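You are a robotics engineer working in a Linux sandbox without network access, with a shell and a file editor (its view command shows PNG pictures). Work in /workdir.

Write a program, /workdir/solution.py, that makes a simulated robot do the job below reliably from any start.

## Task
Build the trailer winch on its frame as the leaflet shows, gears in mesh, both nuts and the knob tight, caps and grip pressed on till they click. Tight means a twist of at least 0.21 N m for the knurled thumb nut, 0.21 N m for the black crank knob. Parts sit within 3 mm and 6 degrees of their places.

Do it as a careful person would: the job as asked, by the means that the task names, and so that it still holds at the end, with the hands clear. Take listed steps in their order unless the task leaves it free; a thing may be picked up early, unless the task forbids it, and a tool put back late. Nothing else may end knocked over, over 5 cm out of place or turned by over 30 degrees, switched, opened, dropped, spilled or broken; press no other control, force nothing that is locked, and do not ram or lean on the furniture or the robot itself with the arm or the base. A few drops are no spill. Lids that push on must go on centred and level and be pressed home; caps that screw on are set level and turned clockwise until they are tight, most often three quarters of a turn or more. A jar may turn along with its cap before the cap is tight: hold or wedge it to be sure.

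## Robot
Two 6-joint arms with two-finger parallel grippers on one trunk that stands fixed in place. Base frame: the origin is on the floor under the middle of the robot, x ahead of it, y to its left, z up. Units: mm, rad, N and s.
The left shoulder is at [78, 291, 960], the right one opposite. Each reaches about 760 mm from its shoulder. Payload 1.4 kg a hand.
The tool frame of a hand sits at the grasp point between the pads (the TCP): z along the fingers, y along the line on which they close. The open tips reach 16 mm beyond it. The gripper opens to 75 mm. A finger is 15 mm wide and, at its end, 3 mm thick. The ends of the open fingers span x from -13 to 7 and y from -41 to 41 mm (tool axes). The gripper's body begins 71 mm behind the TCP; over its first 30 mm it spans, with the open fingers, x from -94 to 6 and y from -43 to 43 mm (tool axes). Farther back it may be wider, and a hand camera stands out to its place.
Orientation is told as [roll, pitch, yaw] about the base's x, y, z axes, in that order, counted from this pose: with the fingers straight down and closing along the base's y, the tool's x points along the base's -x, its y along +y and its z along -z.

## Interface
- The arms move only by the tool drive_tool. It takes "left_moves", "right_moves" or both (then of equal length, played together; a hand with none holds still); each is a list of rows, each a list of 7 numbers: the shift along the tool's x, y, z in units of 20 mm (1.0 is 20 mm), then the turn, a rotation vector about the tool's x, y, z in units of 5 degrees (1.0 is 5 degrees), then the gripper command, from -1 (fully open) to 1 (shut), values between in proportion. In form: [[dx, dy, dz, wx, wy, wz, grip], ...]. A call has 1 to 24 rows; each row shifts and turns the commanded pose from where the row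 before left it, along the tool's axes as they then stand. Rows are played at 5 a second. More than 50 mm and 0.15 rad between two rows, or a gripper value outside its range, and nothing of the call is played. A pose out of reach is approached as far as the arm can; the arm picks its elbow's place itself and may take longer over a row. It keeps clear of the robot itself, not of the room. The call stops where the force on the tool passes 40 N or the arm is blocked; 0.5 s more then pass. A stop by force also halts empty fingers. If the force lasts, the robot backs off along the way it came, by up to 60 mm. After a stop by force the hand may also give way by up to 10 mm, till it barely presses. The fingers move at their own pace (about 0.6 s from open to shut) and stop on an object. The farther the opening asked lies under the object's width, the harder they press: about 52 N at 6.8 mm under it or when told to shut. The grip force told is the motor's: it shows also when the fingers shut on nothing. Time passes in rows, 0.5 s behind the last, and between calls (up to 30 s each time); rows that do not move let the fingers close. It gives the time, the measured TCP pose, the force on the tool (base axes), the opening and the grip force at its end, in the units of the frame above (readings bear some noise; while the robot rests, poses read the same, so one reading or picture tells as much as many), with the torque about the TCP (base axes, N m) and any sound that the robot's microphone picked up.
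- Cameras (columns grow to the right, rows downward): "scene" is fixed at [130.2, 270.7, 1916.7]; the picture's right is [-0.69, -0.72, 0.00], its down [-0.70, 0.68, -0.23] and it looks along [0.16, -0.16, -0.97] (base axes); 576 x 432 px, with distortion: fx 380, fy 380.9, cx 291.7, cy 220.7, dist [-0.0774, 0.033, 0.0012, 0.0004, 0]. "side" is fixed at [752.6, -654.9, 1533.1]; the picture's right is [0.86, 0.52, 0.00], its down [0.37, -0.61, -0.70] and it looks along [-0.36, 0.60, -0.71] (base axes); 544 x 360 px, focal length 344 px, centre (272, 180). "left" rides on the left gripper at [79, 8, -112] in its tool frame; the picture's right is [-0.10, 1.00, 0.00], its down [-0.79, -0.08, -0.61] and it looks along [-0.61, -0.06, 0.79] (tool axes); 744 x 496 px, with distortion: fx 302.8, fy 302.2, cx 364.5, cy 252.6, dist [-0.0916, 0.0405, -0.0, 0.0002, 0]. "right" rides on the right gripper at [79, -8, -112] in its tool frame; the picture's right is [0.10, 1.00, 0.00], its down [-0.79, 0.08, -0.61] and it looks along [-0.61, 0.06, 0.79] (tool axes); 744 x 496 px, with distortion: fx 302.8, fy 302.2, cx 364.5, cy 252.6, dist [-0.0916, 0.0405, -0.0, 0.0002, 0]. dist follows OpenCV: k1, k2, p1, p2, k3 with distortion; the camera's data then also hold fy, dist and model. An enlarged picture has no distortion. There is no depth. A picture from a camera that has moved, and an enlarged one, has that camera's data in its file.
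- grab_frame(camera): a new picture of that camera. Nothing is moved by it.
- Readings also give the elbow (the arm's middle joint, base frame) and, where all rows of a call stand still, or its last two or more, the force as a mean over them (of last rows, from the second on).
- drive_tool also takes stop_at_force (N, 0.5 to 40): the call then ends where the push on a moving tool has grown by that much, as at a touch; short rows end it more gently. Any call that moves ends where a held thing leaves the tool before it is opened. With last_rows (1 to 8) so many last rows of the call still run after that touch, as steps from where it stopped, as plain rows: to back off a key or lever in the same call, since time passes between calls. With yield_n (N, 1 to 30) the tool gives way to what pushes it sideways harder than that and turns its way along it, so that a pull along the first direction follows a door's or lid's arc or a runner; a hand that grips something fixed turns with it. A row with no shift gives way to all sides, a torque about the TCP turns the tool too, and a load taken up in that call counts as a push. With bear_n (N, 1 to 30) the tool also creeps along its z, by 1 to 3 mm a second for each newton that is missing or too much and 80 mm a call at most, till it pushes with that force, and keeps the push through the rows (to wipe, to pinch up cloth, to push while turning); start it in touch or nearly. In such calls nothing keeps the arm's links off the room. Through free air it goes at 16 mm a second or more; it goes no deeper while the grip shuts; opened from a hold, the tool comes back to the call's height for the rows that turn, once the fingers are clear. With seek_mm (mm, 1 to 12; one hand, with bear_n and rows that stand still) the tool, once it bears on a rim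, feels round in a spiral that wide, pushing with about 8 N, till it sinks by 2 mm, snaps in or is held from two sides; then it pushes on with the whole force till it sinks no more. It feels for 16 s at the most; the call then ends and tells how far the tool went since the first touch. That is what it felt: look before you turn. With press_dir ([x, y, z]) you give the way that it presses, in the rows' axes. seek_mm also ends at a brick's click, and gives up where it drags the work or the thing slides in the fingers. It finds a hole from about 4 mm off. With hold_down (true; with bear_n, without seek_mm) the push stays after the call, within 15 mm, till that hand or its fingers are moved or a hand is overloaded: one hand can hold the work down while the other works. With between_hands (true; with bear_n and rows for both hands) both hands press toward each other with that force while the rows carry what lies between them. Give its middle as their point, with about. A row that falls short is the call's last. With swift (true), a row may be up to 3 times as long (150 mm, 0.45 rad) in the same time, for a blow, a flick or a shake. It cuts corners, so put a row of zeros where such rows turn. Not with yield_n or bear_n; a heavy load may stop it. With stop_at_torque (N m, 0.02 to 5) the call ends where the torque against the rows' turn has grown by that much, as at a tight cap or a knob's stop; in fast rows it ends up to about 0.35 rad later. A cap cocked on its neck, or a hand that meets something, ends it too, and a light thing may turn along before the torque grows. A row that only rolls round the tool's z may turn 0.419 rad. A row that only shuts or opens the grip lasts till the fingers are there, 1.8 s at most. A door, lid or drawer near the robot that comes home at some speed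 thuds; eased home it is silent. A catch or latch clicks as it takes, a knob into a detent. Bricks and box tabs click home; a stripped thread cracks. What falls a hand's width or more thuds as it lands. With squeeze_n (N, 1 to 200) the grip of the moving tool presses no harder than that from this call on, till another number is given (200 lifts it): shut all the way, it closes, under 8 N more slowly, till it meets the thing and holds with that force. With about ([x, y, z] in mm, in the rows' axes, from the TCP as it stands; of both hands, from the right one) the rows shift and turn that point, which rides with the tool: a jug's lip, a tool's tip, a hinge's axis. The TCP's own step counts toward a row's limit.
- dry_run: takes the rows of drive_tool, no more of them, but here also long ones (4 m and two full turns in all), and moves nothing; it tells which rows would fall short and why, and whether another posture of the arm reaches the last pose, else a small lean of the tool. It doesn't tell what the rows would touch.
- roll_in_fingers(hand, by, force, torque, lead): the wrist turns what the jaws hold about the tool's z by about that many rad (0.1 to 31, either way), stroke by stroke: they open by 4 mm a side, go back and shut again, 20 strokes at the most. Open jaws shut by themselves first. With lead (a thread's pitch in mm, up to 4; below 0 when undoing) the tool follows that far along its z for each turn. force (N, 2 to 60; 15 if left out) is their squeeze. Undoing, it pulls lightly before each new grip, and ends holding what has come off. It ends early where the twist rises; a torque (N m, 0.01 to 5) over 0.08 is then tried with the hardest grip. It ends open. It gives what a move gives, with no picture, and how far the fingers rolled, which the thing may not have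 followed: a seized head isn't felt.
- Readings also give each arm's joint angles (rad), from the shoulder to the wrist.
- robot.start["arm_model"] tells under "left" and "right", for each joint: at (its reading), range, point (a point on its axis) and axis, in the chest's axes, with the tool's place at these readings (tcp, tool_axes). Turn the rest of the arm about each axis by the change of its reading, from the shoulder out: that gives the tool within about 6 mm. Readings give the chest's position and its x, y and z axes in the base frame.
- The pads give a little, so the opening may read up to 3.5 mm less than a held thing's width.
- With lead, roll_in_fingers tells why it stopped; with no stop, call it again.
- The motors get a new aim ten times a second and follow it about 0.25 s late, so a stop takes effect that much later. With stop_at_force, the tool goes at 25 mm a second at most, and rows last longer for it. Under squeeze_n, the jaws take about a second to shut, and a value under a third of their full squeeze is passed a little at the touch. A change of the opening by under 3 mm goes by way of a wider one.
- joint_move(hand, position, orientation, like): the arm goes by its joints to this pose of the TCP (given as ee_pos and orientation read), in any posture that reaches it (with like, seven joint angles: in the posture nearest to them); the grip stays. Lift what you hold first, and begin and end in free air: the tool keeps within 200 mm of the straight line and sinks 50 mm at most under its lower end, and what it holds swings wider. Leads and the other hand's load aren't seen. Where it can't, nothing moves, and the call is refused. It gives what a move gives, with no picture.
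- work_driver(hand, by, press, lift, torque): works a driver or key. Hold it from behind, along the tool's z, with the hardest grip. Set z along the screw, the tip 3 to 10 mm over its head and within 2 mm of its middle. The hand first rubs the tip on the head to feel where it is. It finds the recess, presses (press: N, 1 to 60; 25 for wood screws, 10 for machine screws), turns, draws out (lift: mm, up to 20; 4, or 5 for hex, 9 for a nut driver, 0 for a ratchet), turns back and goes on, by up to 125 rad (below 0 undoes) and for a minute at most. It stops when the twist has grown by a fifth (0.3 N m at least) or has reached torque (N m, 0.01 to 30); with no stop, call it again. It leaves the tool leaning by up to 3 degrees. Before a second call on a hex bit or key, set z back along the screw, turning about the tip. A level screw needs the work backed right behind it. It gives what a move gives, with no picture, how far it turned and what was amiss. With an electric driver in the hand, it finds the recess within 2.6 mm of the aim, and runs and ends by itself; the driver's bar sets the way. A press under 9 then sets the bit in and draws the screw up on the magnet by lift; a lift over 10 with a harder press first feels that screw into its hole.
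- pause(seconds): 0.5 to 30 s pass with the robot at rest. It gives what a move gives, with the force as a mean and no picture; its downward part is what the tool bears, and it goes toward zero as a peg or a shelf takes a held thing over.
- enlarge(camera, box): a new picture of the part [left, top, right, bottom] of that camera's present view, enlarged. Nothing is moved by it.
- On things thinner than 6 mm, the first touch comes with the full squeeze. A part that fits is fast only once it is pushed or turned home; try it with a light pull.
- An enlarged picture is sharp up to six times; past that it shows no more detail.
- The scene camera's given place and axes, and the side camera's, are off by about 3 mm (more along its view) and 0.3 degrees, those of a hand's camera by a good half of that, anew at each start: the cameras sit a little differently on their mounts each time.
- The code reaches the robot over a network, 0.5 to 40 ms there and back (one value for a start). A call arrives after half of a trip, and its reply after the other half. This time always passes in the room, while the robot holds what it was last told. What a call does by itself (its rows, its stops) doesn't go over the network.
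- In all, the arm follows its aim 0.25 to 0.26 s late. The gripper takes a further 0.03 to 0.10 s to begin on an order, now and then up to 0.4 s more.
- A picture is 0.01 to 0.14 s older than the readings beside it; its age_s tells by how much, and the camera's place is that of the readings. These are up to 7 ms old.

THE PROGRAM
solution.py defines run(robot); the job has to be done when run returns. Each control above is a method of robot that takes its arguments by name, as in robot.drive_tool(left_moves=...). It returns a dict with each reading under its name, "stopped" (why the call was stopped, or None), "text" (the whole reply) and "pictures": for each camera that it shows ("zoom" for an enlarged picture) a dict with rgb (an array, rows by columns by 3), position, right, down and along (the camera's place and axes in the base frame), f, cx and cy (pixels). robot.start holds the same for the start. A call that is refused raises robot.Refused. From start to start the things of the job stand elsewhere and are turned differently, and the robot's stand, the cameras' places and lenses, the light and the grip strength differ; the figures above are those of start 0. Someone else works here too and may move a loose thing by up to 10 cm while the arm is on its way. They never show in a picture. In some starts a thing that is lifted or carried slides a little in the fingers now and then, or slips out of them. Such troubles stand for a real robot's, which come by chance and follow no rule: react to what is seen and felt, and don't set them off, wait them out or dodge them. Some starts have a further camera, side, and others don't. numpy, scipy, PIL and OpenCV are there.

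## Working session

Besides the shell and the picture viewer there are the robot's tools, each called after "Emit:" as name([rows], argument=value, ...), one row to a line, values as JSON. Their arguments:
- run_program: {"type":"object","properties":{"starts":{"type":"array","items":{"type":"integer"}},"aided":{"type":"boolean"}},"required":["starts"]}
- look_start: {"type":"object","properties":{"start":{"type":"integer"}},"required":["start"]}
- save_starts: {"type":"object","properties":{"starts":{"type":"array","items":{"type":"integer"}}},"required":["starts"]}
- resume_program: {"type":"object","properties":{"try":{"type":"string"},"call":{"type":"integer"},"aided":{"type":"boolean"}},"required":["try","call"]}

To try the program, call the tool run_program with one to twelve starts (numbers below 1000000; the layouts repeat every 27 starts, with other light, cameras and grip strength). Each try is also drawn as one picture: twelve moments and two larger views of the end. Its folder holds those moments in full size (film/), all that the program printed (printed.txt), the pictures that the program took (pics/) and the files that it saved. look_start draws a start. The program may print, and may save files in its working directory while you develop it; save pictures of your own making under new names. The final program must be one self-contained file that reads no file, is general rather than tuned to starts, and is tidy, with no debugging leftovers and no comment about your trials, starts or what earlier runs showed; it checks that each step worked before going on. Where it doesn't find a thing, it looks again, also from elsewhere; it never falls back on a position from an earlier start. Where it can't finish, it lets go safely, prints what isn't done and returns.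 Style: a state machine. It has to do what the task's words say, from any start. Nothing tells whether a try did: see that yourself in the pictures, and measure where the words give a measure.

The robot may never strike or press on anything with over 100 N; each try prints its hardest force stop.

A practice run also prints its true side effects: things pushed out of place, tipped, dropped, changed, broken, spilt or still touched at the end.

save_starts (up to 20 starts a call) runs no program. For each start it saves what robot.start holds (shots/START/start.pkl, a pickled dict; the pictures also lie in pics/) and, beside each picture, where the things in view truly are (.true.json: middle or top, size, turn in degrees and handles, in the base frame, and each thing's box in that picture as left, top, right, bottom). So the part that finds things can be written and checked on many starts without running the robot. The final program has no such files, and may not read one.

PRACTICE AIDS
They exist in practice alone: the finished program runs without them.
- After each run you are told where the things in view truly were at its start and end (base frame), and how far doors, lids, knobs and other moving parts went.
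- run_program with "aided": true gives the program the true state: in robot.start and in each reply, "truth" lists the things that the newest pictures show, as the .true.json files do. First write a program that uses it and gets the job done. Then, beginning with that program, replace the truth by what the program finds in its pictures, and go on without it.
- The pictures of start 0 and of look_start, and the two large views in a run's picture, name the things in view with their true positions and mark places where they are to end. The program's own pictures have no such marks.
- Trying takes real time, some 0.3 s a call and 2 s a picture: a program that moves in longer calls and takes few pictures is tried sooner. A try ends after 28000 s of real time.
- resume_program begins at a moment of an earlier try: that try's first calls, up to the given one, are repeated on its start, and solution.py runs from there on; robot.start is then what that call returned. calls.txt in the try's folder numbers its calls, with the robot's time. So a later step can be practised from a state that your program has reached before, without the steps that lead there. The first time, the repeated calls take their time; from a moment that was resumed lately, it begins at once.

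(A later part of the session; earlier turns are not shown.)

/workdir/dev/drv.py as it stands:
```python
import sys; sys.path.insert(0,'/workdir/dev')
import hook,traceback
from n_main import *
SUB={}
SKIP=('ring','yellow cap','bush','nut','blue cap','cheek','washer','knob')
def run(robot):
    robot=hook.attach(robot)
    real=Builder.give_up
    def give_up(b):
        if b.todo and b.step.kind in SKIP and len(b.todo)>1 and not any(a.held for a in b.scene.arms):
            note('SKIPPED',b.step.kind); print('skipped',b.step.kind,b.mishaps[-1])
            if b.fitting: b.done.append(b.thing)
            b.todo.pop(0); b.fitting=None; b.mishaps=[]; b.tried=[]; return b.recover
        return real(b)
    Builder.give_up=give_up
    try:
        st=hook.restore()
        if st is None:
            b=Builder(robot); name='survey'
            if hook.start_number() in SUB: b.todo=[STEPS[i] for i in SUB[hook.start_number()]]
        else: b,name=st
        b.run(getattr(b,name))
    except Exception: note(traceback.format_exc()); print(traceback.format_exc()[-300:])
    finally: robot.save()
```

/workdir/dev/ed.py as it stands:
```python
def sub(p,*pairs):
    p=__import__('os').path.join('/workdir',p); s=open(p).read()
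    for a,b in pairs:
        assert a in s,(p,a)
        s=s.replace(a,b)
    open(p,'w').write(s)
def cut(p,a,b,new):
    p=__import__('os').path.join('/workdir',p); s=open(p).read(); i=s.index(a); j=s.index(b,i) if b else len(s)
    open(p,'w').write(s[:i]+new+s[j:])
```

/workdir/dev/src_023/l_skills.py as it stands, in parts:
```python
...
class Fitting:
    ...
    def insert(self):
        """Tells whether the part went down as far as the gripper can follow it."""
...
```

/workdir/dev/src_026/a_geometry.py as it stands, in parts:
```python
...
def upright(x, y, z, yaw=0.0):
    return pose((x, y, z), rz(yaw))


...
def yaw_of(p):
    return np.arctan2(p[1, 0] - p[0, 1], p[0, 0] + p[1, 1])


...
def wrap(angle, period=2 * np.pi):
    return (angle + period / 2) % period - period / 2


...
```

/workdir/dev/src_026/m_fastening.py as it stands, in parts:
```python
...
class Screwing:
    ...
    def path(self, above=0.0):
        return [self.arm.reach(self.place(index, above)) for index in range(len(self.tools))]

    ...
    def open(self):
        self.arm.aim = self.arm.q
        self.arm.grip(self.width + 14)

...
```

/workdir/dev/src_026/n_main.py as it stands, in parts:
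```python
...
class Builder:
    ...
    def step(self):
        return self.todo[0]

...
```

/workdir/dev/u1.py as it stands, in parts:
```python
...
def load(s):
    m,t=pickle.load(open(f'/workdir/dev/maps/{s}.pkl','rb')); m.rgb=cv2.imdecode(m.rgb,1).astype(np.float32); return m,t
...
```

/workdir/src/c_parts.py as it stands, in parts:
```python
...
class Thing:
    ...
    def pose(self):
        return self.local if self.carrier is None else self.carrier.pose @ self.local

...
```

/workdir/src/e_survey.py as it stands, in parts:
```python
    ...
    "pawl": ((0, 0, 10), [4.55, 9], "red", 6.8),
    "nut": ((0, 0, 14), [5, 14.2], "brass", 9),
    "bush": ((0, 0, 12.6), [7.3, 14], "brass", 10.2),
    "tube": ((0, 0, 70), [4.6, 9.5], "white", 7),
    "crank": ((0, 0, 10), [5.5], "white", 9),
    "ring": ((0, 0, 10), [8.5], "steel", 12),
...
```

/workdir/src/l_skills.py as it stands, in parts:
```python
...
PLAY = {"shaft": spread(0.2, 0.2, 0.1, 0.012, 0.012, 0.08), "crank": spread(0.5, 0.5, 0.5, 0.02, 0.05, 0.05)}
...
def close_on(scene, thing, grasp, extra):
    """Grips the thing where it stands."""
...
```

```bash
cd /workdir; cat src/n_main.py src/k_steps.py
```

```text
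from m_fastening import *


# ----------------------------------------------------------- state machine

# Where a hand looks about: swing, heading, tilt, height, and how far short of the frame.
LOOKOUTS = ((0, 0, 20, 980, 90), (0.3, 0.7, 15, 930, 60), (0.6, -0.7, 25, 930, 60))
SEARCHES = ((0.3, 0, 0, 1000, 250), (0, 0, 15, 950, 0), (0.8, 0, 10, 960, 40))
PATIENCE = 9    # mishaps in one step, and moves on a part's way


class Builder:
    """Each state is a method that does its work, checks it and gives the next state."""

    def __init__(self, robot):
        self.scene = Scene(robot)
        self.todo, self.done = list(STEPS), []
        self.thing = self.move = self.dragging = self.origin = self.fitting = None
        self.mishaps, self.tried, self.calibrated = [], [], False

    def run(self, state):
        while state:
            checkpoint((self, state.__name__), state.__name__ + " " + (self.todo[0].kind if self.todo else ""))  # DEV
            try:
                state = state()
            except Exception as mishap:
                mishap_note(mishap)  # DEV
                self.mishaps.append(mishap)
                state = self.recover if len(self.mishaps) <= PATIENCE else self.give_up

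    @property
    def step(self):
        return self.todo[0]

    @property
    def arm(self):
        return self.move.grasp.arm

    def park(self, *arms):
        for arm in sorted(arms or self.scene.arms, key=lambda arm: -arm.at[2]):
            if norm(arm.q - parked(arm)) > 0.1:
                travel(self.scene, arm, parked(arm))

    def look_out(self, arm, swing, heading, tilt, height, short):
        toward = (self.scene.one("frame").at - arm.foot[:3, 3])[:2]
        way = bearing(toward) + swing * arm.side
        spot = polar(np.clip(norm(toward) - short, 300, 480), way, arm.foot[:2, 3])
        axes = tool_axes(way + heading * arm.side, tilt * DEG)
        travel(self.scene, arm, arm.reach(pose((*spot, height), axes), EASY_ELBOW + 0.3))

    def spare_parts(self):
        return [thing for thing in self.scene.all(self.step.kind) if thing not in self.done]

    def survey(self):
        self.park()
        self.scene.survey(self.step.kind)
        note("missing", [kind for kind in MARKS if self.scene.lacking(kind)])
        return self.choose if self.calibrated else self.calibrate

    def calibrate(self):
        """Learns how each arm and its camera truly stand."""
        for arm in self.scene.arms[::-1]:
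            arm.opening = 40
            for lookout in LOOKOUTS:
                self.look_out(arm, *lookout)
                if lookout is LOOKOUTS[0]:
                    self.scene.look_at_fingers(arm)
                self.scene.look_around(arm, together=True)
        self.calibrated = True
        return self.choose

    def choose(self):
        if not self.spare_parts():
            return self.search
        seat = seat_of(self.scene, self.step)[:3, 3]
        self.thing = min(self.spare_parts(), key=lambda thing: norm(thing.at - seat))
        return self.examine if self.mishaps or self.step.kind == "shaft" else self.fetch

    def search(self):
        """Looks with the hands' cameras for a part that the one overhead does not show."""
        scene, kind = self.scene, self.step.kind
        for arm, lookout in itertools.product(scene.arms, SEARCHES):
            self.park(arm.partner)
            arm.opening = FULL_OPENING
            self.look_out(arm, *lookout)
            scene.seek(overhead_map(scene.picture(arm), []), "block" if kind == "shaft" else kind)
            scene.add_holders()
            if self.spare_parts():
                self.thing = self.spare_parts()[0]
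                return self.examine
        raise Lost(f"the {kind} is nowhere to be seen")

    def examine(self):
        """Has a close look at a part whose turn, height or lean is in doubt."""
        scene, thing = self.scene, self.thing
        arm = min(scene.arms, key=lambda arm: norm(arm.foot[:3, 3] - thing.at))
        points = apply(thing.pose, part_skin(thing.kind))
        screens = [other for other in scene.things if other is not thing]
        arm.opening = FULL_OPENING
        arm.follow(vantage(scene, arm, points[::len(points) // 25 + 1], screens, partner_balls(arm)) or [arm.q])
        extra = standing_doubt(thing, 4, 7, 0.06) if self.mishaps else standing_doubt(thing, 1)
        watch(scene, arm, thing, extra, any_turn=thing.kind == "shaft" or thing.lying)
        return self.fetch

    def fetch(self):
        if len(self.tried) > PATIENCE:
            raise Stopped(f"the {self.thing.kind} cannot be brought to its place")
        self.move, self.fitting = plan_step(self.scene, self.step, self.thing, self.tried), None
        tool, self.origin = self.thing.pose @ self.move.grasp.tool, self.thing.pose
        self.tried.append(tool)
        if self.move.cost == np.inf or self.arm.solve(tool, EASY_ELBOW + (0.15 if self.mishaps else -0.05)) is None:
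            self.dragging = plan_drag(self.scene, self.thing)
            if self.dragging:
                return self.draw_near
        if self.move.cost == np.inf:
            raise Stopped(f"the {self.thing.kind} is out of reach")
        take(self.scene, self.thing, self.move.grasp)
        return self.fit if self.move.final else self.pass_on

    def draw_near(self):
        drag(self.scene, self.thing, *self.dragging)
        return self.fetch

    def pass_on(self):
        set_down(self.scene, self.arm, self.move.target)
        return self.fetch

    def put_back(self):
        set_down(self.scene, self.arm, self.origin)
        return self.fetch

    def fit(self):
        fitting = Fitting(self.scene, self.arm, self.step, self.move.target @ self.move.grasp.tool)
        fitting.approach()
        self.fitting = fitting
        for _ in range(3):
            fitting.line_up()
            if fitting.enter() and fitting.go_home():
                fitting.release()
                return self.inspect
            self.arm.slide(fitting.tool(self.step.depth + 12))
        raise Stopped(f"the {self.thing.kind} does not go on")

    def inspect(self):
        if not self.fitting.check():
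            self.scene.tracker.hand_over(self.thing, None)
            self.fitting = None
            raise Lost(f"the {self.thing.kind} is not in its place")
        if self.step.fix == "screw":
            return self.screw
        if self.step.fix == "press" and not self.fitting.clicked:
            return self.press
        return self.tick_off if self.fitting.height < 2.5 else self.reseat

    def reseat(self):
        """Takes hold of a part that has stuck on its pin, and works it down."""
        scene, thing = self.scene, self.thing
        self.move = plan_step(scene, self.step, thing, self.tried, in_place=True)
        self.tried.append(thing.pose @ self.move.grasp.tool)
        if self.move.cost == np.inf or len(self.tried) > PATIENCE:
            raise Stopped(f"the {thing.kind} does not go home")
        close_on(scene, thing, self.move.grasp, standing_doubt(thing, 1, 2, 0.03))
        attach(scene, self.arm, thing, self.move.grasp)
        self.fitting = Fitting(scene, self.arm, self.step, self.arm.pose)
        self.fitting.ease()
        if not self.fitting.go_home():
            self.arm.slide(self.fitting.tool(self.step.depth + 12))
            return self.fit
        self.fitting.release()
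        return self.inspect

    def press(self):
        if not press(self.scene, self.thing):
            raise Stopped(f"the {self.thing.kind} does not click")
        return self.inspect

    def screw(self):
        screwing = Screwing(self.scene, self.step, self.thing)
        screwing.get_ready()
        tight = screwing.run_down()
        screwing.leave()
        if not tight:
            raise Stopped(f"the {self.thing.kind} does not get tight")
        return self.tick_off

    def tick_off(self):
        self.done.append(self.thing)
        self.todo.pop(0)
        self.fitting, self.mishaps, self.tried = None, [], []
        return self.choose if self.todo else self.finish

    def recover(self):
        """Frees the hands, and goes on from where the part now is."""
        for arm in self.scene.arms:
            back_off(self.scene, arm)
        if not self.todo:
            return self.finish
        if self.move and self.arm.held:
            self.park(self.arm.partner)
            if len(self.mishaps) % 2 == 0 and self.origin[2, 3] < BENCH_Z + 2:
                return self.put_back
            return self.fit if self.move.final else self.pass_on
        return self.inspect if self.fitting else self.survey

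    def give_up(self):
        print(f"Stopped: {self.mishaps[-1]}. Not done:", ", ".join(step.kind for step in self.todo) or "parking")
        for arm in self.scene.arms:
                back_off(self.scene, arm)
                if arm.held:
                    set_down(self.scene, arm, self.origin)
                self.park(arm)

    def finish(self):
        self.park()
        print("The winch is built.")


def run(robot):
    builder = Builder(robot)
    builder.run(builder.survey)
from j_plans import *


# ------------------------------------------------------------- the leaflet

@dataclass(frozen=True)
class Step:
    kind: str
    guide: str          # the thing whose pin or hole it goes on
    at: tuple           # that pin's place on the guide
    seat: float         # the height of the part's foot on the guide when it is home
    mouth: float        # and where it first meets the pin
    fix: str = ""       # how it is made fast
    drop_cost: float = 0.02
    ledges: tuple = ()  # further heights at which it may catch

    @property
    def depth(self):
        return self.mouth - self.seat

    @property
    def gates(self):
        """The heights over the seat at which the part has to be in line, from the top down."""
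        return sorted((height - self.seat for height in (self.mouth, *self.ledges)), reverse=True)


STEPS = (
    Step("washer", "frame", AXLE, 0, 83.5),
    Step("drum", "frame", AXLE, 1.5, 83.5, drop_cost=0.2),
    Step("cheek", "frame", AXLE, 53.5, 83.5),
    Step("washer", "frame", AXLE, 65.5, 83.5),
    Step("shaft", "frame", BEARING, -15.4, 0, drop_cost=1),
    Step("ring", "shaft", (0, 0), 26, 130, drop_cost=0.05, ledges=(110,)),
    Step("pawl", "frame", PAWL_POST, 12, 29.6, drop_cost=0.2),
    Step("yellow cap", "frame", PAWL_POST, 22, 29.6, "press", 1),
    Step("tube", "frame", LEFT_STUD, 0, 84.7),
    Step("tube", "frame", RIGHT_STUD, 0, 84.7),
    Step("plate", "frame", (0, 0), 70, 84.7, drop_cost=0.5, ledges=(114.6,)),
    Step("bush", "shaft", (0, 0), 85.7, 130, drop_cost=0.1, ledges=(110,)),
    Step("nut", "frame", LEFT_STUD, 74, 84.7, "screw", 0.3),
    Step("nut", "frame", RIGHT_STUD, 74, 84.7, "screw", 0.3),
    Step("blue cap", "frame", AXLE, 74, 83.5, "press", 0.3),
    Step("crank", "shaft", (0, 0), 110, 130, drop_cost=0.5),
    Step("knob", "shaft", (0, 0), 120, 130, "screw", 0.3),
    Step("grip", "crank", CRANK_PIN, 10, 50, "press", 1),
)
PAWL_YAW = 2.5 * DEG


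def seat_of(scene, step, yaw=0.0):
    return scene.one(step.guide).pose @ upright(*step.at, step.seat, yaw)


def meshing_yaw(scene):
    """A turn of the shaft on the frame at which its teeth fall between the drum's."""
    drum = yaw_of(inv(scene.one("frame").pose) @ scene.one("drum").pose)
    return wrap(-4 * drum, 36 * DEG)


def seat_yaws(scene, step):
    """The turns on its guide in which the part may sit, and what speaks against each."""
    if step.kind == "shaft":
        yaws = meshing_yaw(scene) + np.arange(0, 360, 36) * DEG
        return yaws, 3 * np.abs(wrap(yaws, 60 * DEG))
    if step.kind == "crank":
        shaft = yaw_of(inv(scene.one("frame").pose) @ scene.one("shaft").pose)
        return [wrap(shaft, 60 * DEG) - shaft], 0.0
    fixed = {"pawl": [PAWL_YAW], "plate": [0.0], "ring": np.arange(0, 360, 60) * DEG}
    return fixed.get(step.kind, np.arange(0, 360, 15) * DEG), 0.0


def nearest_seat(scene, step, place):
    """The turn of the seat that suits a part which is about to come down in that pose."""
    yaws, costs = seat_yaws(scene, step)
    return yaws[np.argmin(costs + 4 * np.abs(wrap(np.subtract(yaws, yaw_of(inv(seat_of(scene, step)) @ place)))))]


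def plan_step(scene, step, thing, shunned=(), in_place=False):
    yaws, costs = ([nearest_seat(scene, step, thing.pose)], 0.0) if in_place else seat_yaws(scene, step)
    return plan_move(scene, thing, step, [seat_of(scene, step, yaw) for yaw in yaws], costs, shunned)
```

```bash
cd /workdir; cat src/l_skills.py
```

```text
from k_steps import *

# ------------------------------------------------------------------ skills

SQUEEZE = 30
# How the shaft and the crank may lean and turn when they are touched.
PLAY = {"shaft": spread(0.2, 0.2, 0.1, 0.012, 0.012, 0.08), "crank": spread(0.5, 0.5, 0.5, 0.02, 0.05, 0.05)}


def slid(thing):
    """How far a held thing may have slid and rolled between the pads."""
    carry = adjoint(inv(thing.local) @ pose((0, 0, 10)))
    return carry @ spread(2.5, 0.5, 2.5, 0.03, 0.08, 0.03) @ carry.T + spread(0, 0, 0, 0, 0, 0.06)


def headroom(scene, thing, place):
    """How far above that place the thing is clear of all that stands close by."""
    outline = apply(place, part_skin(thing.kind))[::4] * (1, 1, 0)
    outline = np.vstack([outline, np.c_[circle(25, place[:2, 3])[::8], np.zeros(12)]])
    things = neighbours(scene, place[:3, 3], thing, scene.leaflet)
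    for height in range(160, 0, -10):
        if clearance(outline + UP * (place[2, 3] + height), things) < 12:
            return height + 10
    return 10


def reach_over(scene, arm, tool, height):
    """Brings the tool above that pose, with the way down to it free."""
    goal = arm.reach(raised(tool, height), EASY_ELBOW)
    travel(scene, arm, goal, np.linspace(goal, arm.reach(tool), 4))


def watch(scene, arm, thing, extra, any_turn=False):
    if not scene.look_at(arm, thing, extra, any_turn) and not scene.look_at(arm, thing, 5 * extra):
        raise Lost(f"the {thing.kind} is not in sight")


def close_on(scene, thing, grasp, extra):
    """Grips the thing where it stands."""
    arm = grasp.arm
    arm.opening = grasp.opening
    goal = thing.pose @ grasp.tool
    reach_over(scene, arm, goal, max(corners_of(thing)[:, 2].max() - goal[2, 3] + 38, 30))
    watch(scene, arm, thing, extra)
    arm.slide(raised(thing.pose @ grasp.tool, 5))
    watch(scene, arm, thing, extra / 4)
    goal = thing.pose @ grasp.tool
    arm.settle(goal, above=5, within=1.3)
    arm.sink(arm.at[2] - goal[2, 3])
    note("  take err", apply(inv(goal), arm.at))
    arm.grip(0, SQUEEZE)
    note("  width", arm.width, "of", grasp.hold.width, apply(inv(goal), arm.at))
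    if abs(arm.width + 1 - grasp.hold.width) > 4.5:
        raise Lost(f"the fingers missed the {thing.kind}")


def take(scene, thing, grasp):
    arm = grasp.arm
    close_on(scene, thing, grasp, standing_doubt(thing, 3, 1))
    height = 25 if thing.carrier is None else headroom(scene, thing, thing.pose)
    attach(scene, arm, thing, grasp)
    arm.slide(raised(arm.pose, height), 6)
    watch(scene, arm, thing, slid(thing))


def attach(scene, arm, thing, grasp):
    """Notes that the pads have centred the thing between them and carry it."""
    tracker = scene.tracker
    tracker.hand_over(thing, arm)
    between_pads = thing.pose @ grasp.tool
    carry = adjoint(grasp.tool)
    tracker.loosen(thing, carry @ spread(0.5, 2, 0.5, 0.02, 0.015, 0.02) @ carry.T)
    tracker.measure(tracker.slopes(thing, arm, between_pads)[1:2],
                    -apply(inv(arm.pose), between_pads[:3, 3])[1:2], spread(0.4))
    arm.held, arm.held_width = thing, arm.width
    arm.load = WEIGHTS.get(thing.kind, 0.2), apply(thing.local, thing.shape.bounds.mean(0))


def let_go(scene, arm, carrier, spare=10.0):
    arm.unload(carrier)
    arm.aim = arm.q
    arm.grip(arm.width + spare)


def set_down(scene, arm, place):
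    thing = arm.held
    reach_over(scene, arm, place @ inv(thing.local), 25)
    scene.look_around(arm)
    scene.look_at(arm, thing, slid(thing))
    goal = place @ inv(thing.local)
    arm.slide(raised(goal, 5))
    arm.sink(arm.at[2] - goal[2, 3] + 1)
    let_go(scene, arm, None, ELBOW_ROOM)
    thing.local = pose((*thing.at[:2], place[2, 3]), rz(yaw_of(thing.pose @ inv(place))) @ place[:3, :3])
    scene.tracker.enter(thing, standing_doubt(thing, 1.5))
    arm.slide(raised(arm.pose, thing.shape.height + 15))


def drag(scene, thing, arm, tool, shift):
    """Hooks the thing with shut fingers and draws it along the bench."""
    planned, tip = thing.at.copy(), hook_of(tool[:3, :3])
    arm.opening, arm.squeeze = 0, SQUEEZE
    reach_over(scene, arm, tool, 30)
    watch(scene, arm, thing, standing_doubt(thing, 3, 1))
    arm.slide(shifted(tool, thing.at - planned + 8 * UP))
    scene.look_at(arm, thing)
    tool = shifted(tool, thing.at - planned)
    arm.settle(tool, tip, above=6, within=1.5)
    arm.sink(arm.at[2] - tool[2, 3] + 1, 5)
    with arm.bearing(3, tip):
        arm.play([arm.reach(tool)] * 2)
        note("  bearing", apply(arm.pose, tip) - apply(tool, tip), arm.force)
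        arm.follow([arm.reach(shifted(tool, part)) for part in np.linspace(0, shift, int(norm(shift) / 5) + 2)])
    note("  dragged", apply(arm.pose, tip) - apply(shifted(tool, shift), tip), arm.force)
    arm.play([arm.q] * 2)
    arm.slide(shifted(arm.pose, 35 * UP + 20 * unit(shift)))
    thing.local = shifted(thing.local, shift)
    scene.tracker.loosen(thing, standing_doubt(thing, 4))
    watch(scene, arm, thing, standing_doubt(thing, 6), any_turn=True)


def back_off(scene, arm):
    """After a mishap: opens a hand that carries nothing, and raises the hand clear."""
    arm.aim = arm.q
    with contextlib.suppress(Stopped, Lost):
        if arm.held:
            arm.grip(0, arm.squeeze)
    with contextlib.suppress(Stopped, Lost):
        if not arm.held:
            arm.grip(arm.opening or arm.width + 14)
    if arm.at[2] < 930:
        path = arm.line(raised(arm.pose, min(960 - arm.at[2], 110 if arm.held else 60)), 10)
        with contextlib.suppress(Stopped, Lost):
            arm.follow(path)


def push_till_click(arm, tool, point, forces):
    """Pushes a point of the tool down toward that pose, harder and harder; tells whether something clicked."""
    clicks = arm.clicks
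    for force in forces:
        with arm.bearing(force, point):
            arm.play([arm.reach(raised(tool, -1))] * 3)
        note("  push", force, arm.clicks - clicks, arm.at - tool[:3, 3], arm.force)
        if arm.clicks > clicks or arm.at[2] < tool[2, 3] - 6:
            break
    arm.play([arm.q] * 2)
    return arm.clicks > clicks


class Fitting:
    """Puts the part in one hand on its pin while the other hand's camera looks on."""

    def __init__(self, scene, arm, step, tool):
        self.scene, self.arm, self.step, self.thing = scene, arm, step, arm.held
        self.helper, self.guide = arm.partner, scene.one(step.guide)
        self.wobbly = scene.one("crank") if step.kind == "knob" else self.guide
        self.yaw = nearest_seat(scene, step, tool @ self.thing.local)
        self.clicks = arm.clicks
        self.over = max(headroom(scene, self.thing, self.place(0)), step.depth + 15)

    def place(self, height):
        return seat_of(self.scene, self.step, self.yaw) @ pose(UP * height)

    def tool(self, height):
        return self.place(height) @ inv(self.thing.local)

    @property
    def height(self):
        return apply(inv(self.place(0)), self.thing.at)[2]

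    @property
    def aside(self):
        return norm(apply(inv(self.place(0)), self.thing.at)[:2])

    @property
    def threaded(self):
        return self.height < self.step.depth - 7 and self.aside < 8

    @property
    def clicked(self):
        return self.arm.clicks > self.clicks

    def approach(self):
        scene, arm = self.scene, self.arm
        reach_over(scene, arm, self.tool(0), self.over)
        mouth = self.tool(self.step.depth + 4)
        radius = min(self.thing.shape.bounds[1, 1], 14)
        points = apply(self.place(self.step.depth),
                       [(*p, z) for r, z in ((4, -3), (radius, 5), (radius, 14)) for p in circle(r)[::9]])
        keep_off = swept(arm, [arm.reach(self.tool(h)) for h in (0, self.over / 2, self.over + 20)])
        screens = [t for t in scene.things if t not in (self.thing, self.guide)] + arm.gripper(mouth)
        path = vantage(scene, self.helper, points, screens, keep_off, (mouth @ arm.mount)[:3, 3])
        self.helper.opening = FULL_OPENING
        if path:
            self.helper.follow(path)
        elif self.helper.width < FULL_OPENING - 5:
            self.helper.grip(FULL_OPENING)

    def look(self, *arms):
        """Sees the part and the top of its pin in the same pictures."""
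        scene, seen = self.scene, set()
        for arm in arms:
            pin = apply(self.place(min(self.step.depth, self.height)), list(itertools.product((-12, 12), (-12, 12), (-25, 5))))
            view = scene.picture(arm, np.vstack([pin, corners_of(self.thing)]))
            extras = {scene.one("frame"): None, self.guide: None,
                      self.wobbly: PLAY.get(self.wobbly.kind), self.thing: slid(self.thing)}
            seen |= {thing for thing, extra in extras.items() if scene.sight(view, thing, extra) > ENOUGH}
            show(scene.aimed(view), [self.thing, self.guide])  # DEV
        note("  off", step_of(inv(self.place(self.step.depth)) @ self.thing.pose) * (1, 1, 1, 57.3, 57.3, 57.3), "sd",
             np.sqrt(np.diag(scene.tracker.expect(scene.tracker.slopes(self.thing, self.guide, self.thing.pose))))[:3])
        if self.thing not in seen:
            watch(scene, self.arm, self.thing, 3 * slid(self.thing))
        if self.guide not in seen and self.guide.kind == "crank":
            watch(scene, arms[0], self.guide, 4 * PLAY["crank"])

    def line_up(self):
        arm, depth = self.arm, self.step.depth
        self.look(arm)
        if self.step.gates[0] > depth:
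            arm.slide(self.tool(self.step.gates[0] + 8))
            arm.settle(self.tool(self.step.gates[0]), self.thing.local[:3, 3], above=6, within=1.5)
        arm.slide(self.tool(depth + 7))
        for _ in range(3):
            before = self.thing.local
            self.look(self.helper, arm)
            arm.settle(self.tool(depth - 1), self.thing.local[:3, 3], above=6)
            if distance_between(before, self.thing.local, 50) < 3:
                break

    def report(self, tag):  # DEV
        note("  " + tag, step_of(inv(self.place(0)) @ self.thing.pose) * (1, 1, 1, 57.3, 57.3, 57.3),  # DEV
             self.arm.force, self.arm.width)  # DEV

    def enter(self):
        """Sinks onto the top of the pin; tells whether the part has caught it."""
        arm, depth = self.arm, self.step.depth
        self.report("lined up")  # DEV
        arm.sink(self.height - depth + 5.5, 3)
        self.report("sunk")  # DEV
        if self.height > depth - 3 or self.step.fix == "screw":
            with arm.bearing(1.2 if self.guide.kind == "crank" else 3, self.thing.local[:3, 3]):
                arm.shiver(arm.reach(self.tool(self.height - 1)), 6)
            self.report("nudged")  # DEV
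        if self.height < depth - 4 and self.aside < 2.5 and not self.step.fix:
            return True
        self.look(self.helper, arm)
        return self.aside < (1.8 if self.height > depth - 3 else 3.0)

    def stir(self, radius, twist):
        """Leans on the part and stirs it, so that it finds its way down."""
        arm, path, low = self.arm, [], self.place(self.height - 8)
        for angle in np.arange(13) * np.pi / 3:
            stir = upright(*polar(radius * min(1, 0.5 + angle / 8), angle), 0, twist * np.sin(angle / 2))
            path.append(arm.reach(low @ stir @ inv(self.thing.local)))
        arm.follow([*path, arm.reach(low @ inv(self.thing.local))])

    def lower(self, height, slack):
        """Goes down to that height over the seat; tells whether it got within the slack of it."""
        twist = 4 * DEG if self.thing.kind in ("shaft", "crank", "ring") else 0.0
        self.arm.slide(self.tool(height - 1.5), 7)
        self.report("lowered")  # DEV
        for radius in (0, 1.5, 3.0):
            if self.height < height + slack:
                break
            if radius:
                self.stir(radius, twist * radius)
            if self.height > height + 8:
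                self.arm.slide(self.tool(max(height, self.height - 25)), 7)
            self.arm.shiver(self.arm.reach(self.tool(max(height - 3, self.height - 12))), 6)
            self.report("wiggled")  # DEV
        return self.height < height + slack and self.aside < 4.5

    def drop(self):
        """How far above its seat the part has to be let go."""
        things = neighbours(self.scene, self.place(0)[:3, 3], self.thing)
        return min(drop_height(self.tool(0), self.arm.width, things, self.step.depth)[0], self.step.depth - 6)

    def ease(self):
        """Lifts a part that has caught on its way down, and brings it in line again."""
        height = self.height + 5
        self.arm.slide(self.tool(height), 5)
        self.look(self.helper, self.arm)
        self.arm.shiver(self.arm.reach(self.tool(height)))

    def work_down(self, height, slack):
        for _ in range(2):
            if self.lower(height, slack):
                return True
            if not self.threaded:
                return False
            self.ease()
        return self.lower(height, slack)

    def go_home(self):
        """Takes the part down as far as the gripper can follow it; tells whether it may be let go."""
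        depth = self.step.depth
        if self.step.fix == "screw":
            return self.height < depth - 1.5
        for gate in self.step.gates:
            if self.drop() + 20 < gate < self.height + 12 and not self.work_down(gate - 12, 7):
                return self.threaded
        if self.step.fix == "press":
            if not self.work_down(0, min(depth - 2, 8)):
                return False
            if not self.clicked:
                push_till_click(self.arm, self.tool(0), self.thing.local[:3, 3], (5, 10, 15, 20))
            return True
        if self.thing.kind == "ring" and self.height > 60:
            self.arm.slide(self.tool(max(self.drop(), 50)), 7)
            self.scene.look_at(self.helper, self.guide, PLAY["shaft"])
            self.look(self.arm)
        drop = self.drop()
        note("  drop", drop)
        return self.work_down(drop, min(3 + drop, 7)) or self.threaded

    def release(self):
        let_go(self.scene, self.arm, self.guide)
        self.arm.slide(raised(self.arm.pose, max(self.over - self.height, 25)))

    def check(self):
        """Looks where the part has come to rest; tells whether it is on its pin."""
        scene, thing = self.scene, self.thing
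        fell = np.clip(self.height, 0, 25)
        yaw = yaw_of(inv(self.guide.pose) @ thing.pose)
        thing.carrier, thing.local = self.guide, upright(*self.step.at, self.step.seat, yaw)
        scene.tracker.enter(thing, spread(0.4, 0.4, 0.7, 0.01, 0.01, 0.03))
        extra = spread(0.3, 0.3, 3 + fell / 2.5, 0.03, 0.03, 0.1)
        seen = [scene.look_at(arm, thing, extra, thing.kind == "drum") for arm in (self.arm, self.helper)]
        self.report("CHECK " + thing.kind + str(seen))  # DEV
        if any(seen):
            return True
        poses = [thing.pose @ pose(UP * height) for height in np.arange(0, self.step.gates[0] + 4, 6)]
        scene.tracker.loosen(thing, spread(1, 1, 2, 0.02, 0.02, 0.1))
        view = scene.picture(self.helper, np.vstack([corners_of(Thing(thing.kind, place)) for place in poses]))
        scene.find_among(view, thing, poses)
        return scene.sight(view, thing, extra) > 1.5 * ENOUGH
```

```bash
cd /workdir; cat src/m_fastening.py
```

```text
from l_skills import *

# --------------------------------------------------------------- fastening

PITCH = 1.25
TIGHT = 0.5    # N m as read, which includes the joints' friction
STROKE_STEP = 8 * DEG
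STROKE_TIPS = (0, 0, 5)


def plan_press(scene, thing):
    """The arm and the tool pose that press on the thing's top with the least give in the wrist."""
    top = apply(thing.pose, UP * thing.shape.height)
    things, options = neighbours(scene, top, thing), []
    for arm, heading, tilt in itertools.product(scene.arms, range(0, 360, 10), range(0, 36, 4)):
        tool = tool_at(top, heading * DEG, tilt * DEG)
        tool = shifted(tool, (top - apply(tool, (min(1 + tilt, 6), 0, 16))) * (1, 1, 0))
        cost = strain(arm, tool, raised(tool, 15))
        if cost < np.inf:
            levers = jacobian(arm.frames(arm.solve(tool)), top)[2, 3:]
            options.append((cost + crowding(room_for(raised(tool, -5), 0, things)) + norm(levers) / 20, arm, tool))
    if not options:
        raise Stopped("out of reach")
    return min(options, key=lambda option: option[0])[1:]


def press(scene, thing):
    """Presses on the thing with shut fingers; tells whether it clicked."""
    arm, tool = plan_press(scene, thing)
    on_top = inv(thing.pose) @ tool
    reach_over(scene, arm, tool, 22)
    scene.look_at(arm, thing)
    top = apply(thing.pose, UP * thing.shape.height)
    tool = shifted(tool, top - apply(tool @ inv(on_top), UP * thing.shape.height))
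    arm.opening, arm.squeeze, tip = 0, SQUEEZE, apply(inv(tool), top)
    arm.slide(raised(tool, 7), 4)
    arm.settle(tool, tip, above=6, within=1.0)
    arm.sink(arm.at[2] - tool[2, 3] + 1, 5)
    clicked = push_till_click(arm, raised(tool, -2), tip, (8, 14, 20, 26, 32))
    arm.slide(raised(arm.pose, 25))
    arm.grip(45)
    return clicked


def plan_stroke(scene, arm, step, thing, keep_off=None):
    """The longest clockwise run of tool poses, on the seated part, through which the arm can turn it."""
    hold, seat = HOLDS[thing.kind][0], seat_of(scene, step)
    things, best, merit = neighbours(scene, seat[:3, 3], thing), [], -np.inf
    ahead = bearing(seat[:3, 3] - arm.foot[:3, 3]) - yaw_of(seat)

    def fits(tool):
        ends = seat @ tool, raised(seat @ tool, step.depth)
        return (strain(arm, *ends) < 1.5 and room_for(ends[0], hold.width + 12, things) > 3.5
                and (keep_off is None or gap_between(swept(arm, map(arm.solve, ends)), keep_off) > ARMS_APART))

    for tilt in range(-5, 41, 5):
        tools = [tool_at(STROKE_TIPS, ahead - k * STROKE_STEP, tilt * DEG) for k in range(-11, 12)]
        for good, run in itertools.groupby(tools, fits):
            run = list(run)
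            if good and len(run) - abs(tilt) / 4 > merit:
                best, merit = run, len(run) - abs(tilt) / 4
    return merit, best


def plan_brace(scene, arm, keep_off):
    """A grasp of the crank's pin that leaves the other hand as much room as it can."""
    crank, hold = scene.one("crank"), Hold((*CRANK_PIN, 20), 10)
    things = neighbours(scene, apply(crank.pose, hold.tips), crank)

    def cost(grasp):
        tool = crank.pose @ grasp.tool
        cost = strain(arm, tool, raised(tool, 50))
        if cost == np.inf:
            return cost
        gap = gap_between(swept(arm, [arm.solve(tool)]), keep_off)
        return cost + crowding(room_for(tool, grasp.opening, things)) + 0.3 * grasp.tilt - min(gap, 30) / 8

    grasps = [Grasp(arm, hold, tool_at(hold.tips, heading, tilt))
              for heading in np.arange(90, 271, 15) * DEG for tilt in np.arange(30, 81, 10) * DEG]
    best = min(grasps, key=cost)
    return best if cost(best) < np.inf else None


class Screwing:
    """Runs a nut or the knob down its thread; for the knob, the other hand holds the crank."""

    def __init__(self, scene, step, thing):
        self.scene, self.step, self.thing = scene, step, thing
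        self.width = HOLDS[thing.kind][0].width
        _, self.tools, self.arm, self.brace = max(map(self.plan, scene.arms), key=lambda plan: plan[0])
        if len(self.tools) < 4:
            raise Stopped("no room to turn")
        note("  strokes", self.arm.hand, len(self.tools) * 8 - 8, "tilt", 180 - lean_of(self.tools[0]) / DEG,
             self.brace and self.brace.tilt / DEG)

    def plan(self, arm):
        scene = self.scene
        merit, tools = plan_stroke(scene, arm, self.step, self.thing)
        if self.step.guide != "shaft" or not tools:
            return merit, tools, arm, None
        brace = plan_brace(scene, arm.partner, swept(arm, map(arm.solve, seat_of(scene, self.step) @ tools)))
        if not brace:
            return -np.inf, [], arm, None
        bracing = swept(arm.partner, [arm.partner.solve(scene.one("crank").pose @ brace.tool)])
        return *plan_stroke(scene, arm, self.step, self.thing, bracing), arm, brace

    @property
    def height(self):
        return apply(inv(seat_of(self.scene, self.step)), self.thing.at)[2]

    def place(self, index, above=0.0):
        centre = seat_of(self.scene, self.step)[:3, 3] + UP * (max(self.height, 0) + above)
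        return pose(centre, self.axes) @ self.tools[index]

    def path(self, above=0.0):
        return [self.arm.reach(self.place(index, above)) for index in range(len(self.tools))]

    def get_ready(self):
        scene, arm = self.scene, self.arm
        self.axes = seat_of(scene, self.step)[:3, :3]
        if self.brace:
            crank = scene.one("crank")
            close_on(scene, crank, self.brace, PLAY["crank"])
            crank.local = upright(0, 0, self.step.seat - 10, yaw_of(crank.local) - wrap(yaw_of(crank.local), 60 * DEG))
            self.steady()
        arm.opening = self.width + 14
        arm.anchor()
        route = plan_route(scene, arm, self.path(30)[0])
        if not self.brace:
            make_way(scene, arm.partner, swept(arm, route + self.path()))
        arm.follow(route)
        self.look()
        arm.slide(self.place(0, 4))
        arm.settle(self.place(0), within=2)

    def steady(self):
        """Has the other hand hold the crank level and in its place."""
        if self.brace:
            holder, tool = self.brace.arm, self.scene.one("crank").pose @ self.brace.tool
            holder.play(holder.line(tool, 5))

    def look(self):
        scene, thing = self.scene, self.thing
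        scene.tracker.loosen(thing, spread(0.5, 0.5, 0.7, 0.01, 0.01, 0.01))
        if not scene.look_at(self.arm, thing, spread(1.5, 1.5, 2, 0.03, 0.03, 0.05), thing.kind in PERIODS):
            raise Lost(f"the {thing.kind} is not on its thread")
        note("  height %.2f" % self.height)

    def pinch(self, squeeze):
        self.arm.aim = self.arm.q
        self.arm.grip(0, squeeze)
        if abs(self.arm.width + 1 - self.width) > 4.5:
            raise Lost(f"the fingers missed the {self.thing.kind}")

    def open(self):
        self.arm.aim = self.arm.q
        self.arm.grip(self.width + 14)

    def twist(self):
        """The torque with which the part resists, in N m."""
        arm = self.arm
        return arm.torque[2] + np.cross(arm.at - self.thing.at, arm.force)[2] / 1000

    def stroke(self):
        """Turns the part through one stroke; tells whether it came up against its seat."""
        arm, path = self.arm, self.path()
        start = arm.at - self.place(0)[:3, 3]  # DEV
        self.pinch(22)
        try:
            arm.follow(path[1:], stop_at_torque=0.15)
            seated = self.twist() > 0.25
        except Stopped:
            seated = True
        note("  stroke", seated, "twist %.2f" % self.twist(), arm.force, arm.width, start, arm.at - self.place(-1)[:3, 3])
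        self.open()
        if not seated:
            self.thing.correct(np.r_[-UP * PITCH * (len(path) - 1) * STROKE_STEP / (2 * np.pi), 0, 0, 0])
        return seated

    def go_back(self, index, looking):
        arm, path = self.arm, self.path(0.5)
        arm.anchor()
        now = np.argmin(norm(np.array(path) - arm.q))
        arm.follow([path[k] for k in np.linspace(now, index, abs(now - index) + 1).astype(int)])
        if looking:
            self.look()
        arm.settle(self.place(index), within=2.8)

    def tighten(self):
        """Twists the part with a firm grip, a little at a time; tells whether it is tight."""
        arm, index = self.arm, max(len(self.tools) // 2 - 4, 0)
        self.steady()
        self.go_back(index, looking=True)
        seated = self.height < 5
        self.pinch(45)
        start, centre, lag, gone, firm = arm.pose, self.thing.at.copy(), 5 * DEG, 0.0, 0
        room = min(len(self.tools) - 1 - index, 9) * STROKE_STEP
        while gone + lag < room and lag < 12 * DEG and firm < 2:
            arm.play([arm.reach(turned(start, centre, rz(-gone - lag)))] * 2)
            gained = -rotvec(arm.pose @ inv(start))[2] - gone
            firm += self.twist() >= TIGHT
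            gone, lag = gone + gained, lag + DEG * (gained < 1.5 * DEG and self.twist() < TIGHT)
            note("  twist %.2f gone %.1f lag %.1f" % (self.twist(), gone / DEG, lag / DEG), arm.torque, arm.force, arm.width,
                 arm.partner.force, arm.partner.at)
        self.open()
        return firm == 2 and seated

    def run_down(self):
        """Tells whether the part is tight on its seat."""
        stroke, trials = (len(self.tools) - 1) * STROKE_STEP, 0
        for count in range(1, int(11 * 2 * np.pi / stroke)):
            if self.stroke():
                trials += 1
                if self.tighten():
                    return True
                if trials > 8:
                    break
            self.go_back(0, looking=count % 3 == 0)
        return False

    def leave(self):
        self.arm.slide(raised(self.arm.pose, 40))
        if self.brace:
            holder, crank = self.brace.arm, self.scene.one("crank")
            make_way(self.scene, self.arm, swept(holder, [holder.q, holder.reach(raised(holder.pose, 50))]))
            holder.shiver(holder.reach(crank.pose @ self.brace.tool), 6)
            holder.aim = holder.q
            holder.grip(self.brace.opening + 10)
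            holder.slide(raised(holder.pose, 50))
            self.scene.tracker.loosen(crank, PLAY["crank"] / 4)
            watch(self.scene, holder, crank, PLAY["crank"])
```

```bash
cd /workdir; python3 - <<'E'
import sys; sys.path.insert(0,'dev')
from ed import *
sub('src/e_survey.py',
('''    "nut": ((0, 0, 14), [5, 14.2], "brass", 9),
    "bush": ((0, 0, 12.6), [7.3, 14], "brass", 10.2),
''','''    "bush": ((0, 0, 12.6), [7.3, 14], "brass", 10.2),
    "nut": ((0, 0, 14), [5, 14.2], "brass", 9),
'''))
E
cd dev; cat > u4.py <<'E'
from rp import *
for d in sorted(glob.glob('/workdir/runs/%s_start*'%sys.argv[1])):
    L=pickle.load(open(d+'/log.pkl','rb')); H={}
    for i,(n,k,r) in enumerate(L):
        for g in r.get('truth') or []: H.setdefault(g['name'],[]).append((i+1,g['centre'][2],g['yaw']))
    f=H['upper side plate'][-1][2]
    def seq(name,z,p=360):
        o=[]
        for i,zz,y in H[name]:
            y=int((y-f+p/2)%p-p/2)
            if abs(zz-z)<2 and (not o or o[-1][1]!=y): o.append((i,y))
        return ' '.join('%d:%d'%x for x in o[-14:])
    print(d[-8:],'frame',f); print('  shaft',seq('pinion shaft',813,60)); print('  crank',seq('winch crank',882)); print('  pawl',seq('red pawl',780))
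E
python3 u4.py 026
```

```text
_start10 frame -90.0
  shaft 1129:-3 1134:-4 1135:-3 1142:-2 1143:-4 1145:-3 1151:-4 1176:-5 1194:-6 1195:-5 1197:-4 1250:-5 1255:-4 1256:-5
  crank 1050:-1 1072:0 1079:-1 1190:-2 1197:-1 1230:0 1232:-1 1257:-2 1259:-1
  pawl 347:3
_start11 frame -90.0
  shaft 236:0 1785:1
  crank 
  pawl 354:3
_start12 frame -90.0
  shaft 207:0 1407:-1
  crank 919:0
  pawl 298:3
_start13 frame -90.0
  shaft 1103:-4 1106:-6 1107:-5 1115:-7 1116:-9 1117:-11 1118:-12 1119:-13 1120:-15 1121:-14 1123:-11 1165:-10 1166:-11 1167:-10
  crank 971:0 1104:-1 1106:-2 1117:-3 1119:-4 1120:-5 1121:-4 1123:-2 1165:-1 1166:-2
  pawl 356:2 357:3
_start14 frame -90.0
  shaft 1195:-10 1196:-13 1197:-14 1199:-15 1201:-16 1202:-18 1203:-19 1204:-21 1205:-22 1206:-21 1208:-16 1243:-15 1260:-16 1264:-15
  crank 1176:-5 1182:-4 1194:-5 1197:-6 1200:-7 1202:-8 1203:-10 1205:-11 1207:-10 1208:-6 1260:-7 1265:-6 1267:-7
  pawl 398:2
_start15 frame -90.0
  shaft 1165:-4 1170:-3 1183:-4 1184:-6 1185:-9 1188:-10 1189:-11 1190:-12 1192:-11 1228:-10 1234:-7 1237:-9 1238:-8 1239:-9
  crank 1007:0 1169:-1 1184:-2 1190:-3 1191:-2 1227:-1 1234:2 1237:-1 1238:0 1239:-1
  pawl 339:3
_start16 frame -90.0
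  shaft 1187:-3 1189:-2 1193:-4 1195:-3 1199:-2 1200:-4 1202:-3 1205:-4 1207:-3 1235:-4 1239:-5 1280:-4 1285:-3 1286:-4
  crank 1114:0 1212:1 1232:0 1239:-1 1280:0 1285:1 1286:0
  pawl 350:3
_start18 frame -90.0
  shaft 1140:-9 1141:-8 1145:-6 1146:-9 1148:-8 1149:-5 1150:-9 1194:-10 1219:-11 1220:-12 1224:-11 1255:-10 1262:-12 1266:-11
  crank 994:-4 1158:-5 1194:-6 1219:-7 1220:-8 1224:-7 1255:-6 1262:-8 1266:-7
  pawl 330:2
```

```bash
cd /workdir; python3 - <<'E'
import sys; sys.path.insert(0,'dev')
from ed import *
sub('src/m_fastening.py',
('''        if self.brace:
            crank = scene.one("crank")
            close_on(scene, crank, self.brace, PLAY["crank"])
            crank.local = upright(0, 0, self.step.seat - 10, yaw_of(crank.local) - wrap(yaw_of(crank.local), 60 * DEG))
            self.steady()
''','''        if self.brace:
            self.hold_crank()
'''),
('''    def steady(self):
''','''    def hold_crank(self):
        """Grips the crank's pin, and brings the crank in line with the frame."""
        frame, shaft, crank = map(self.scene.one, ("frame", "shaft", "crank"))
        close_on(self.scene, crank, self.brace, PLAY["crank"])
        on_hexagon = yaw_of(crank.local) - wrap(yaw_of(crank.local), 60 * DEG)
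        crank.local = upright(0, 0, self.step.seat - 10, on_hexagon)
        askew = yaw_of(inv(frame.pose) @ crank.pose)
        shaft.local = shaft.local @ pose(axes=rz(-np.clip(askew, -8 * DEG, 8 * DEG)))
        self.steady()

    def steady(self):
'''))
E
cd dev; timeout 500 python3 fake.py 0 2>&1 | tail -5; cd ..; cp dev/drv.py solution.py; rm -rf dev/src_028; cp -r src dev/src_028
```

```text
The winch is built.
0 left [] sim 753.9999999999989 pics 186 cpu 116.85209822654724
```

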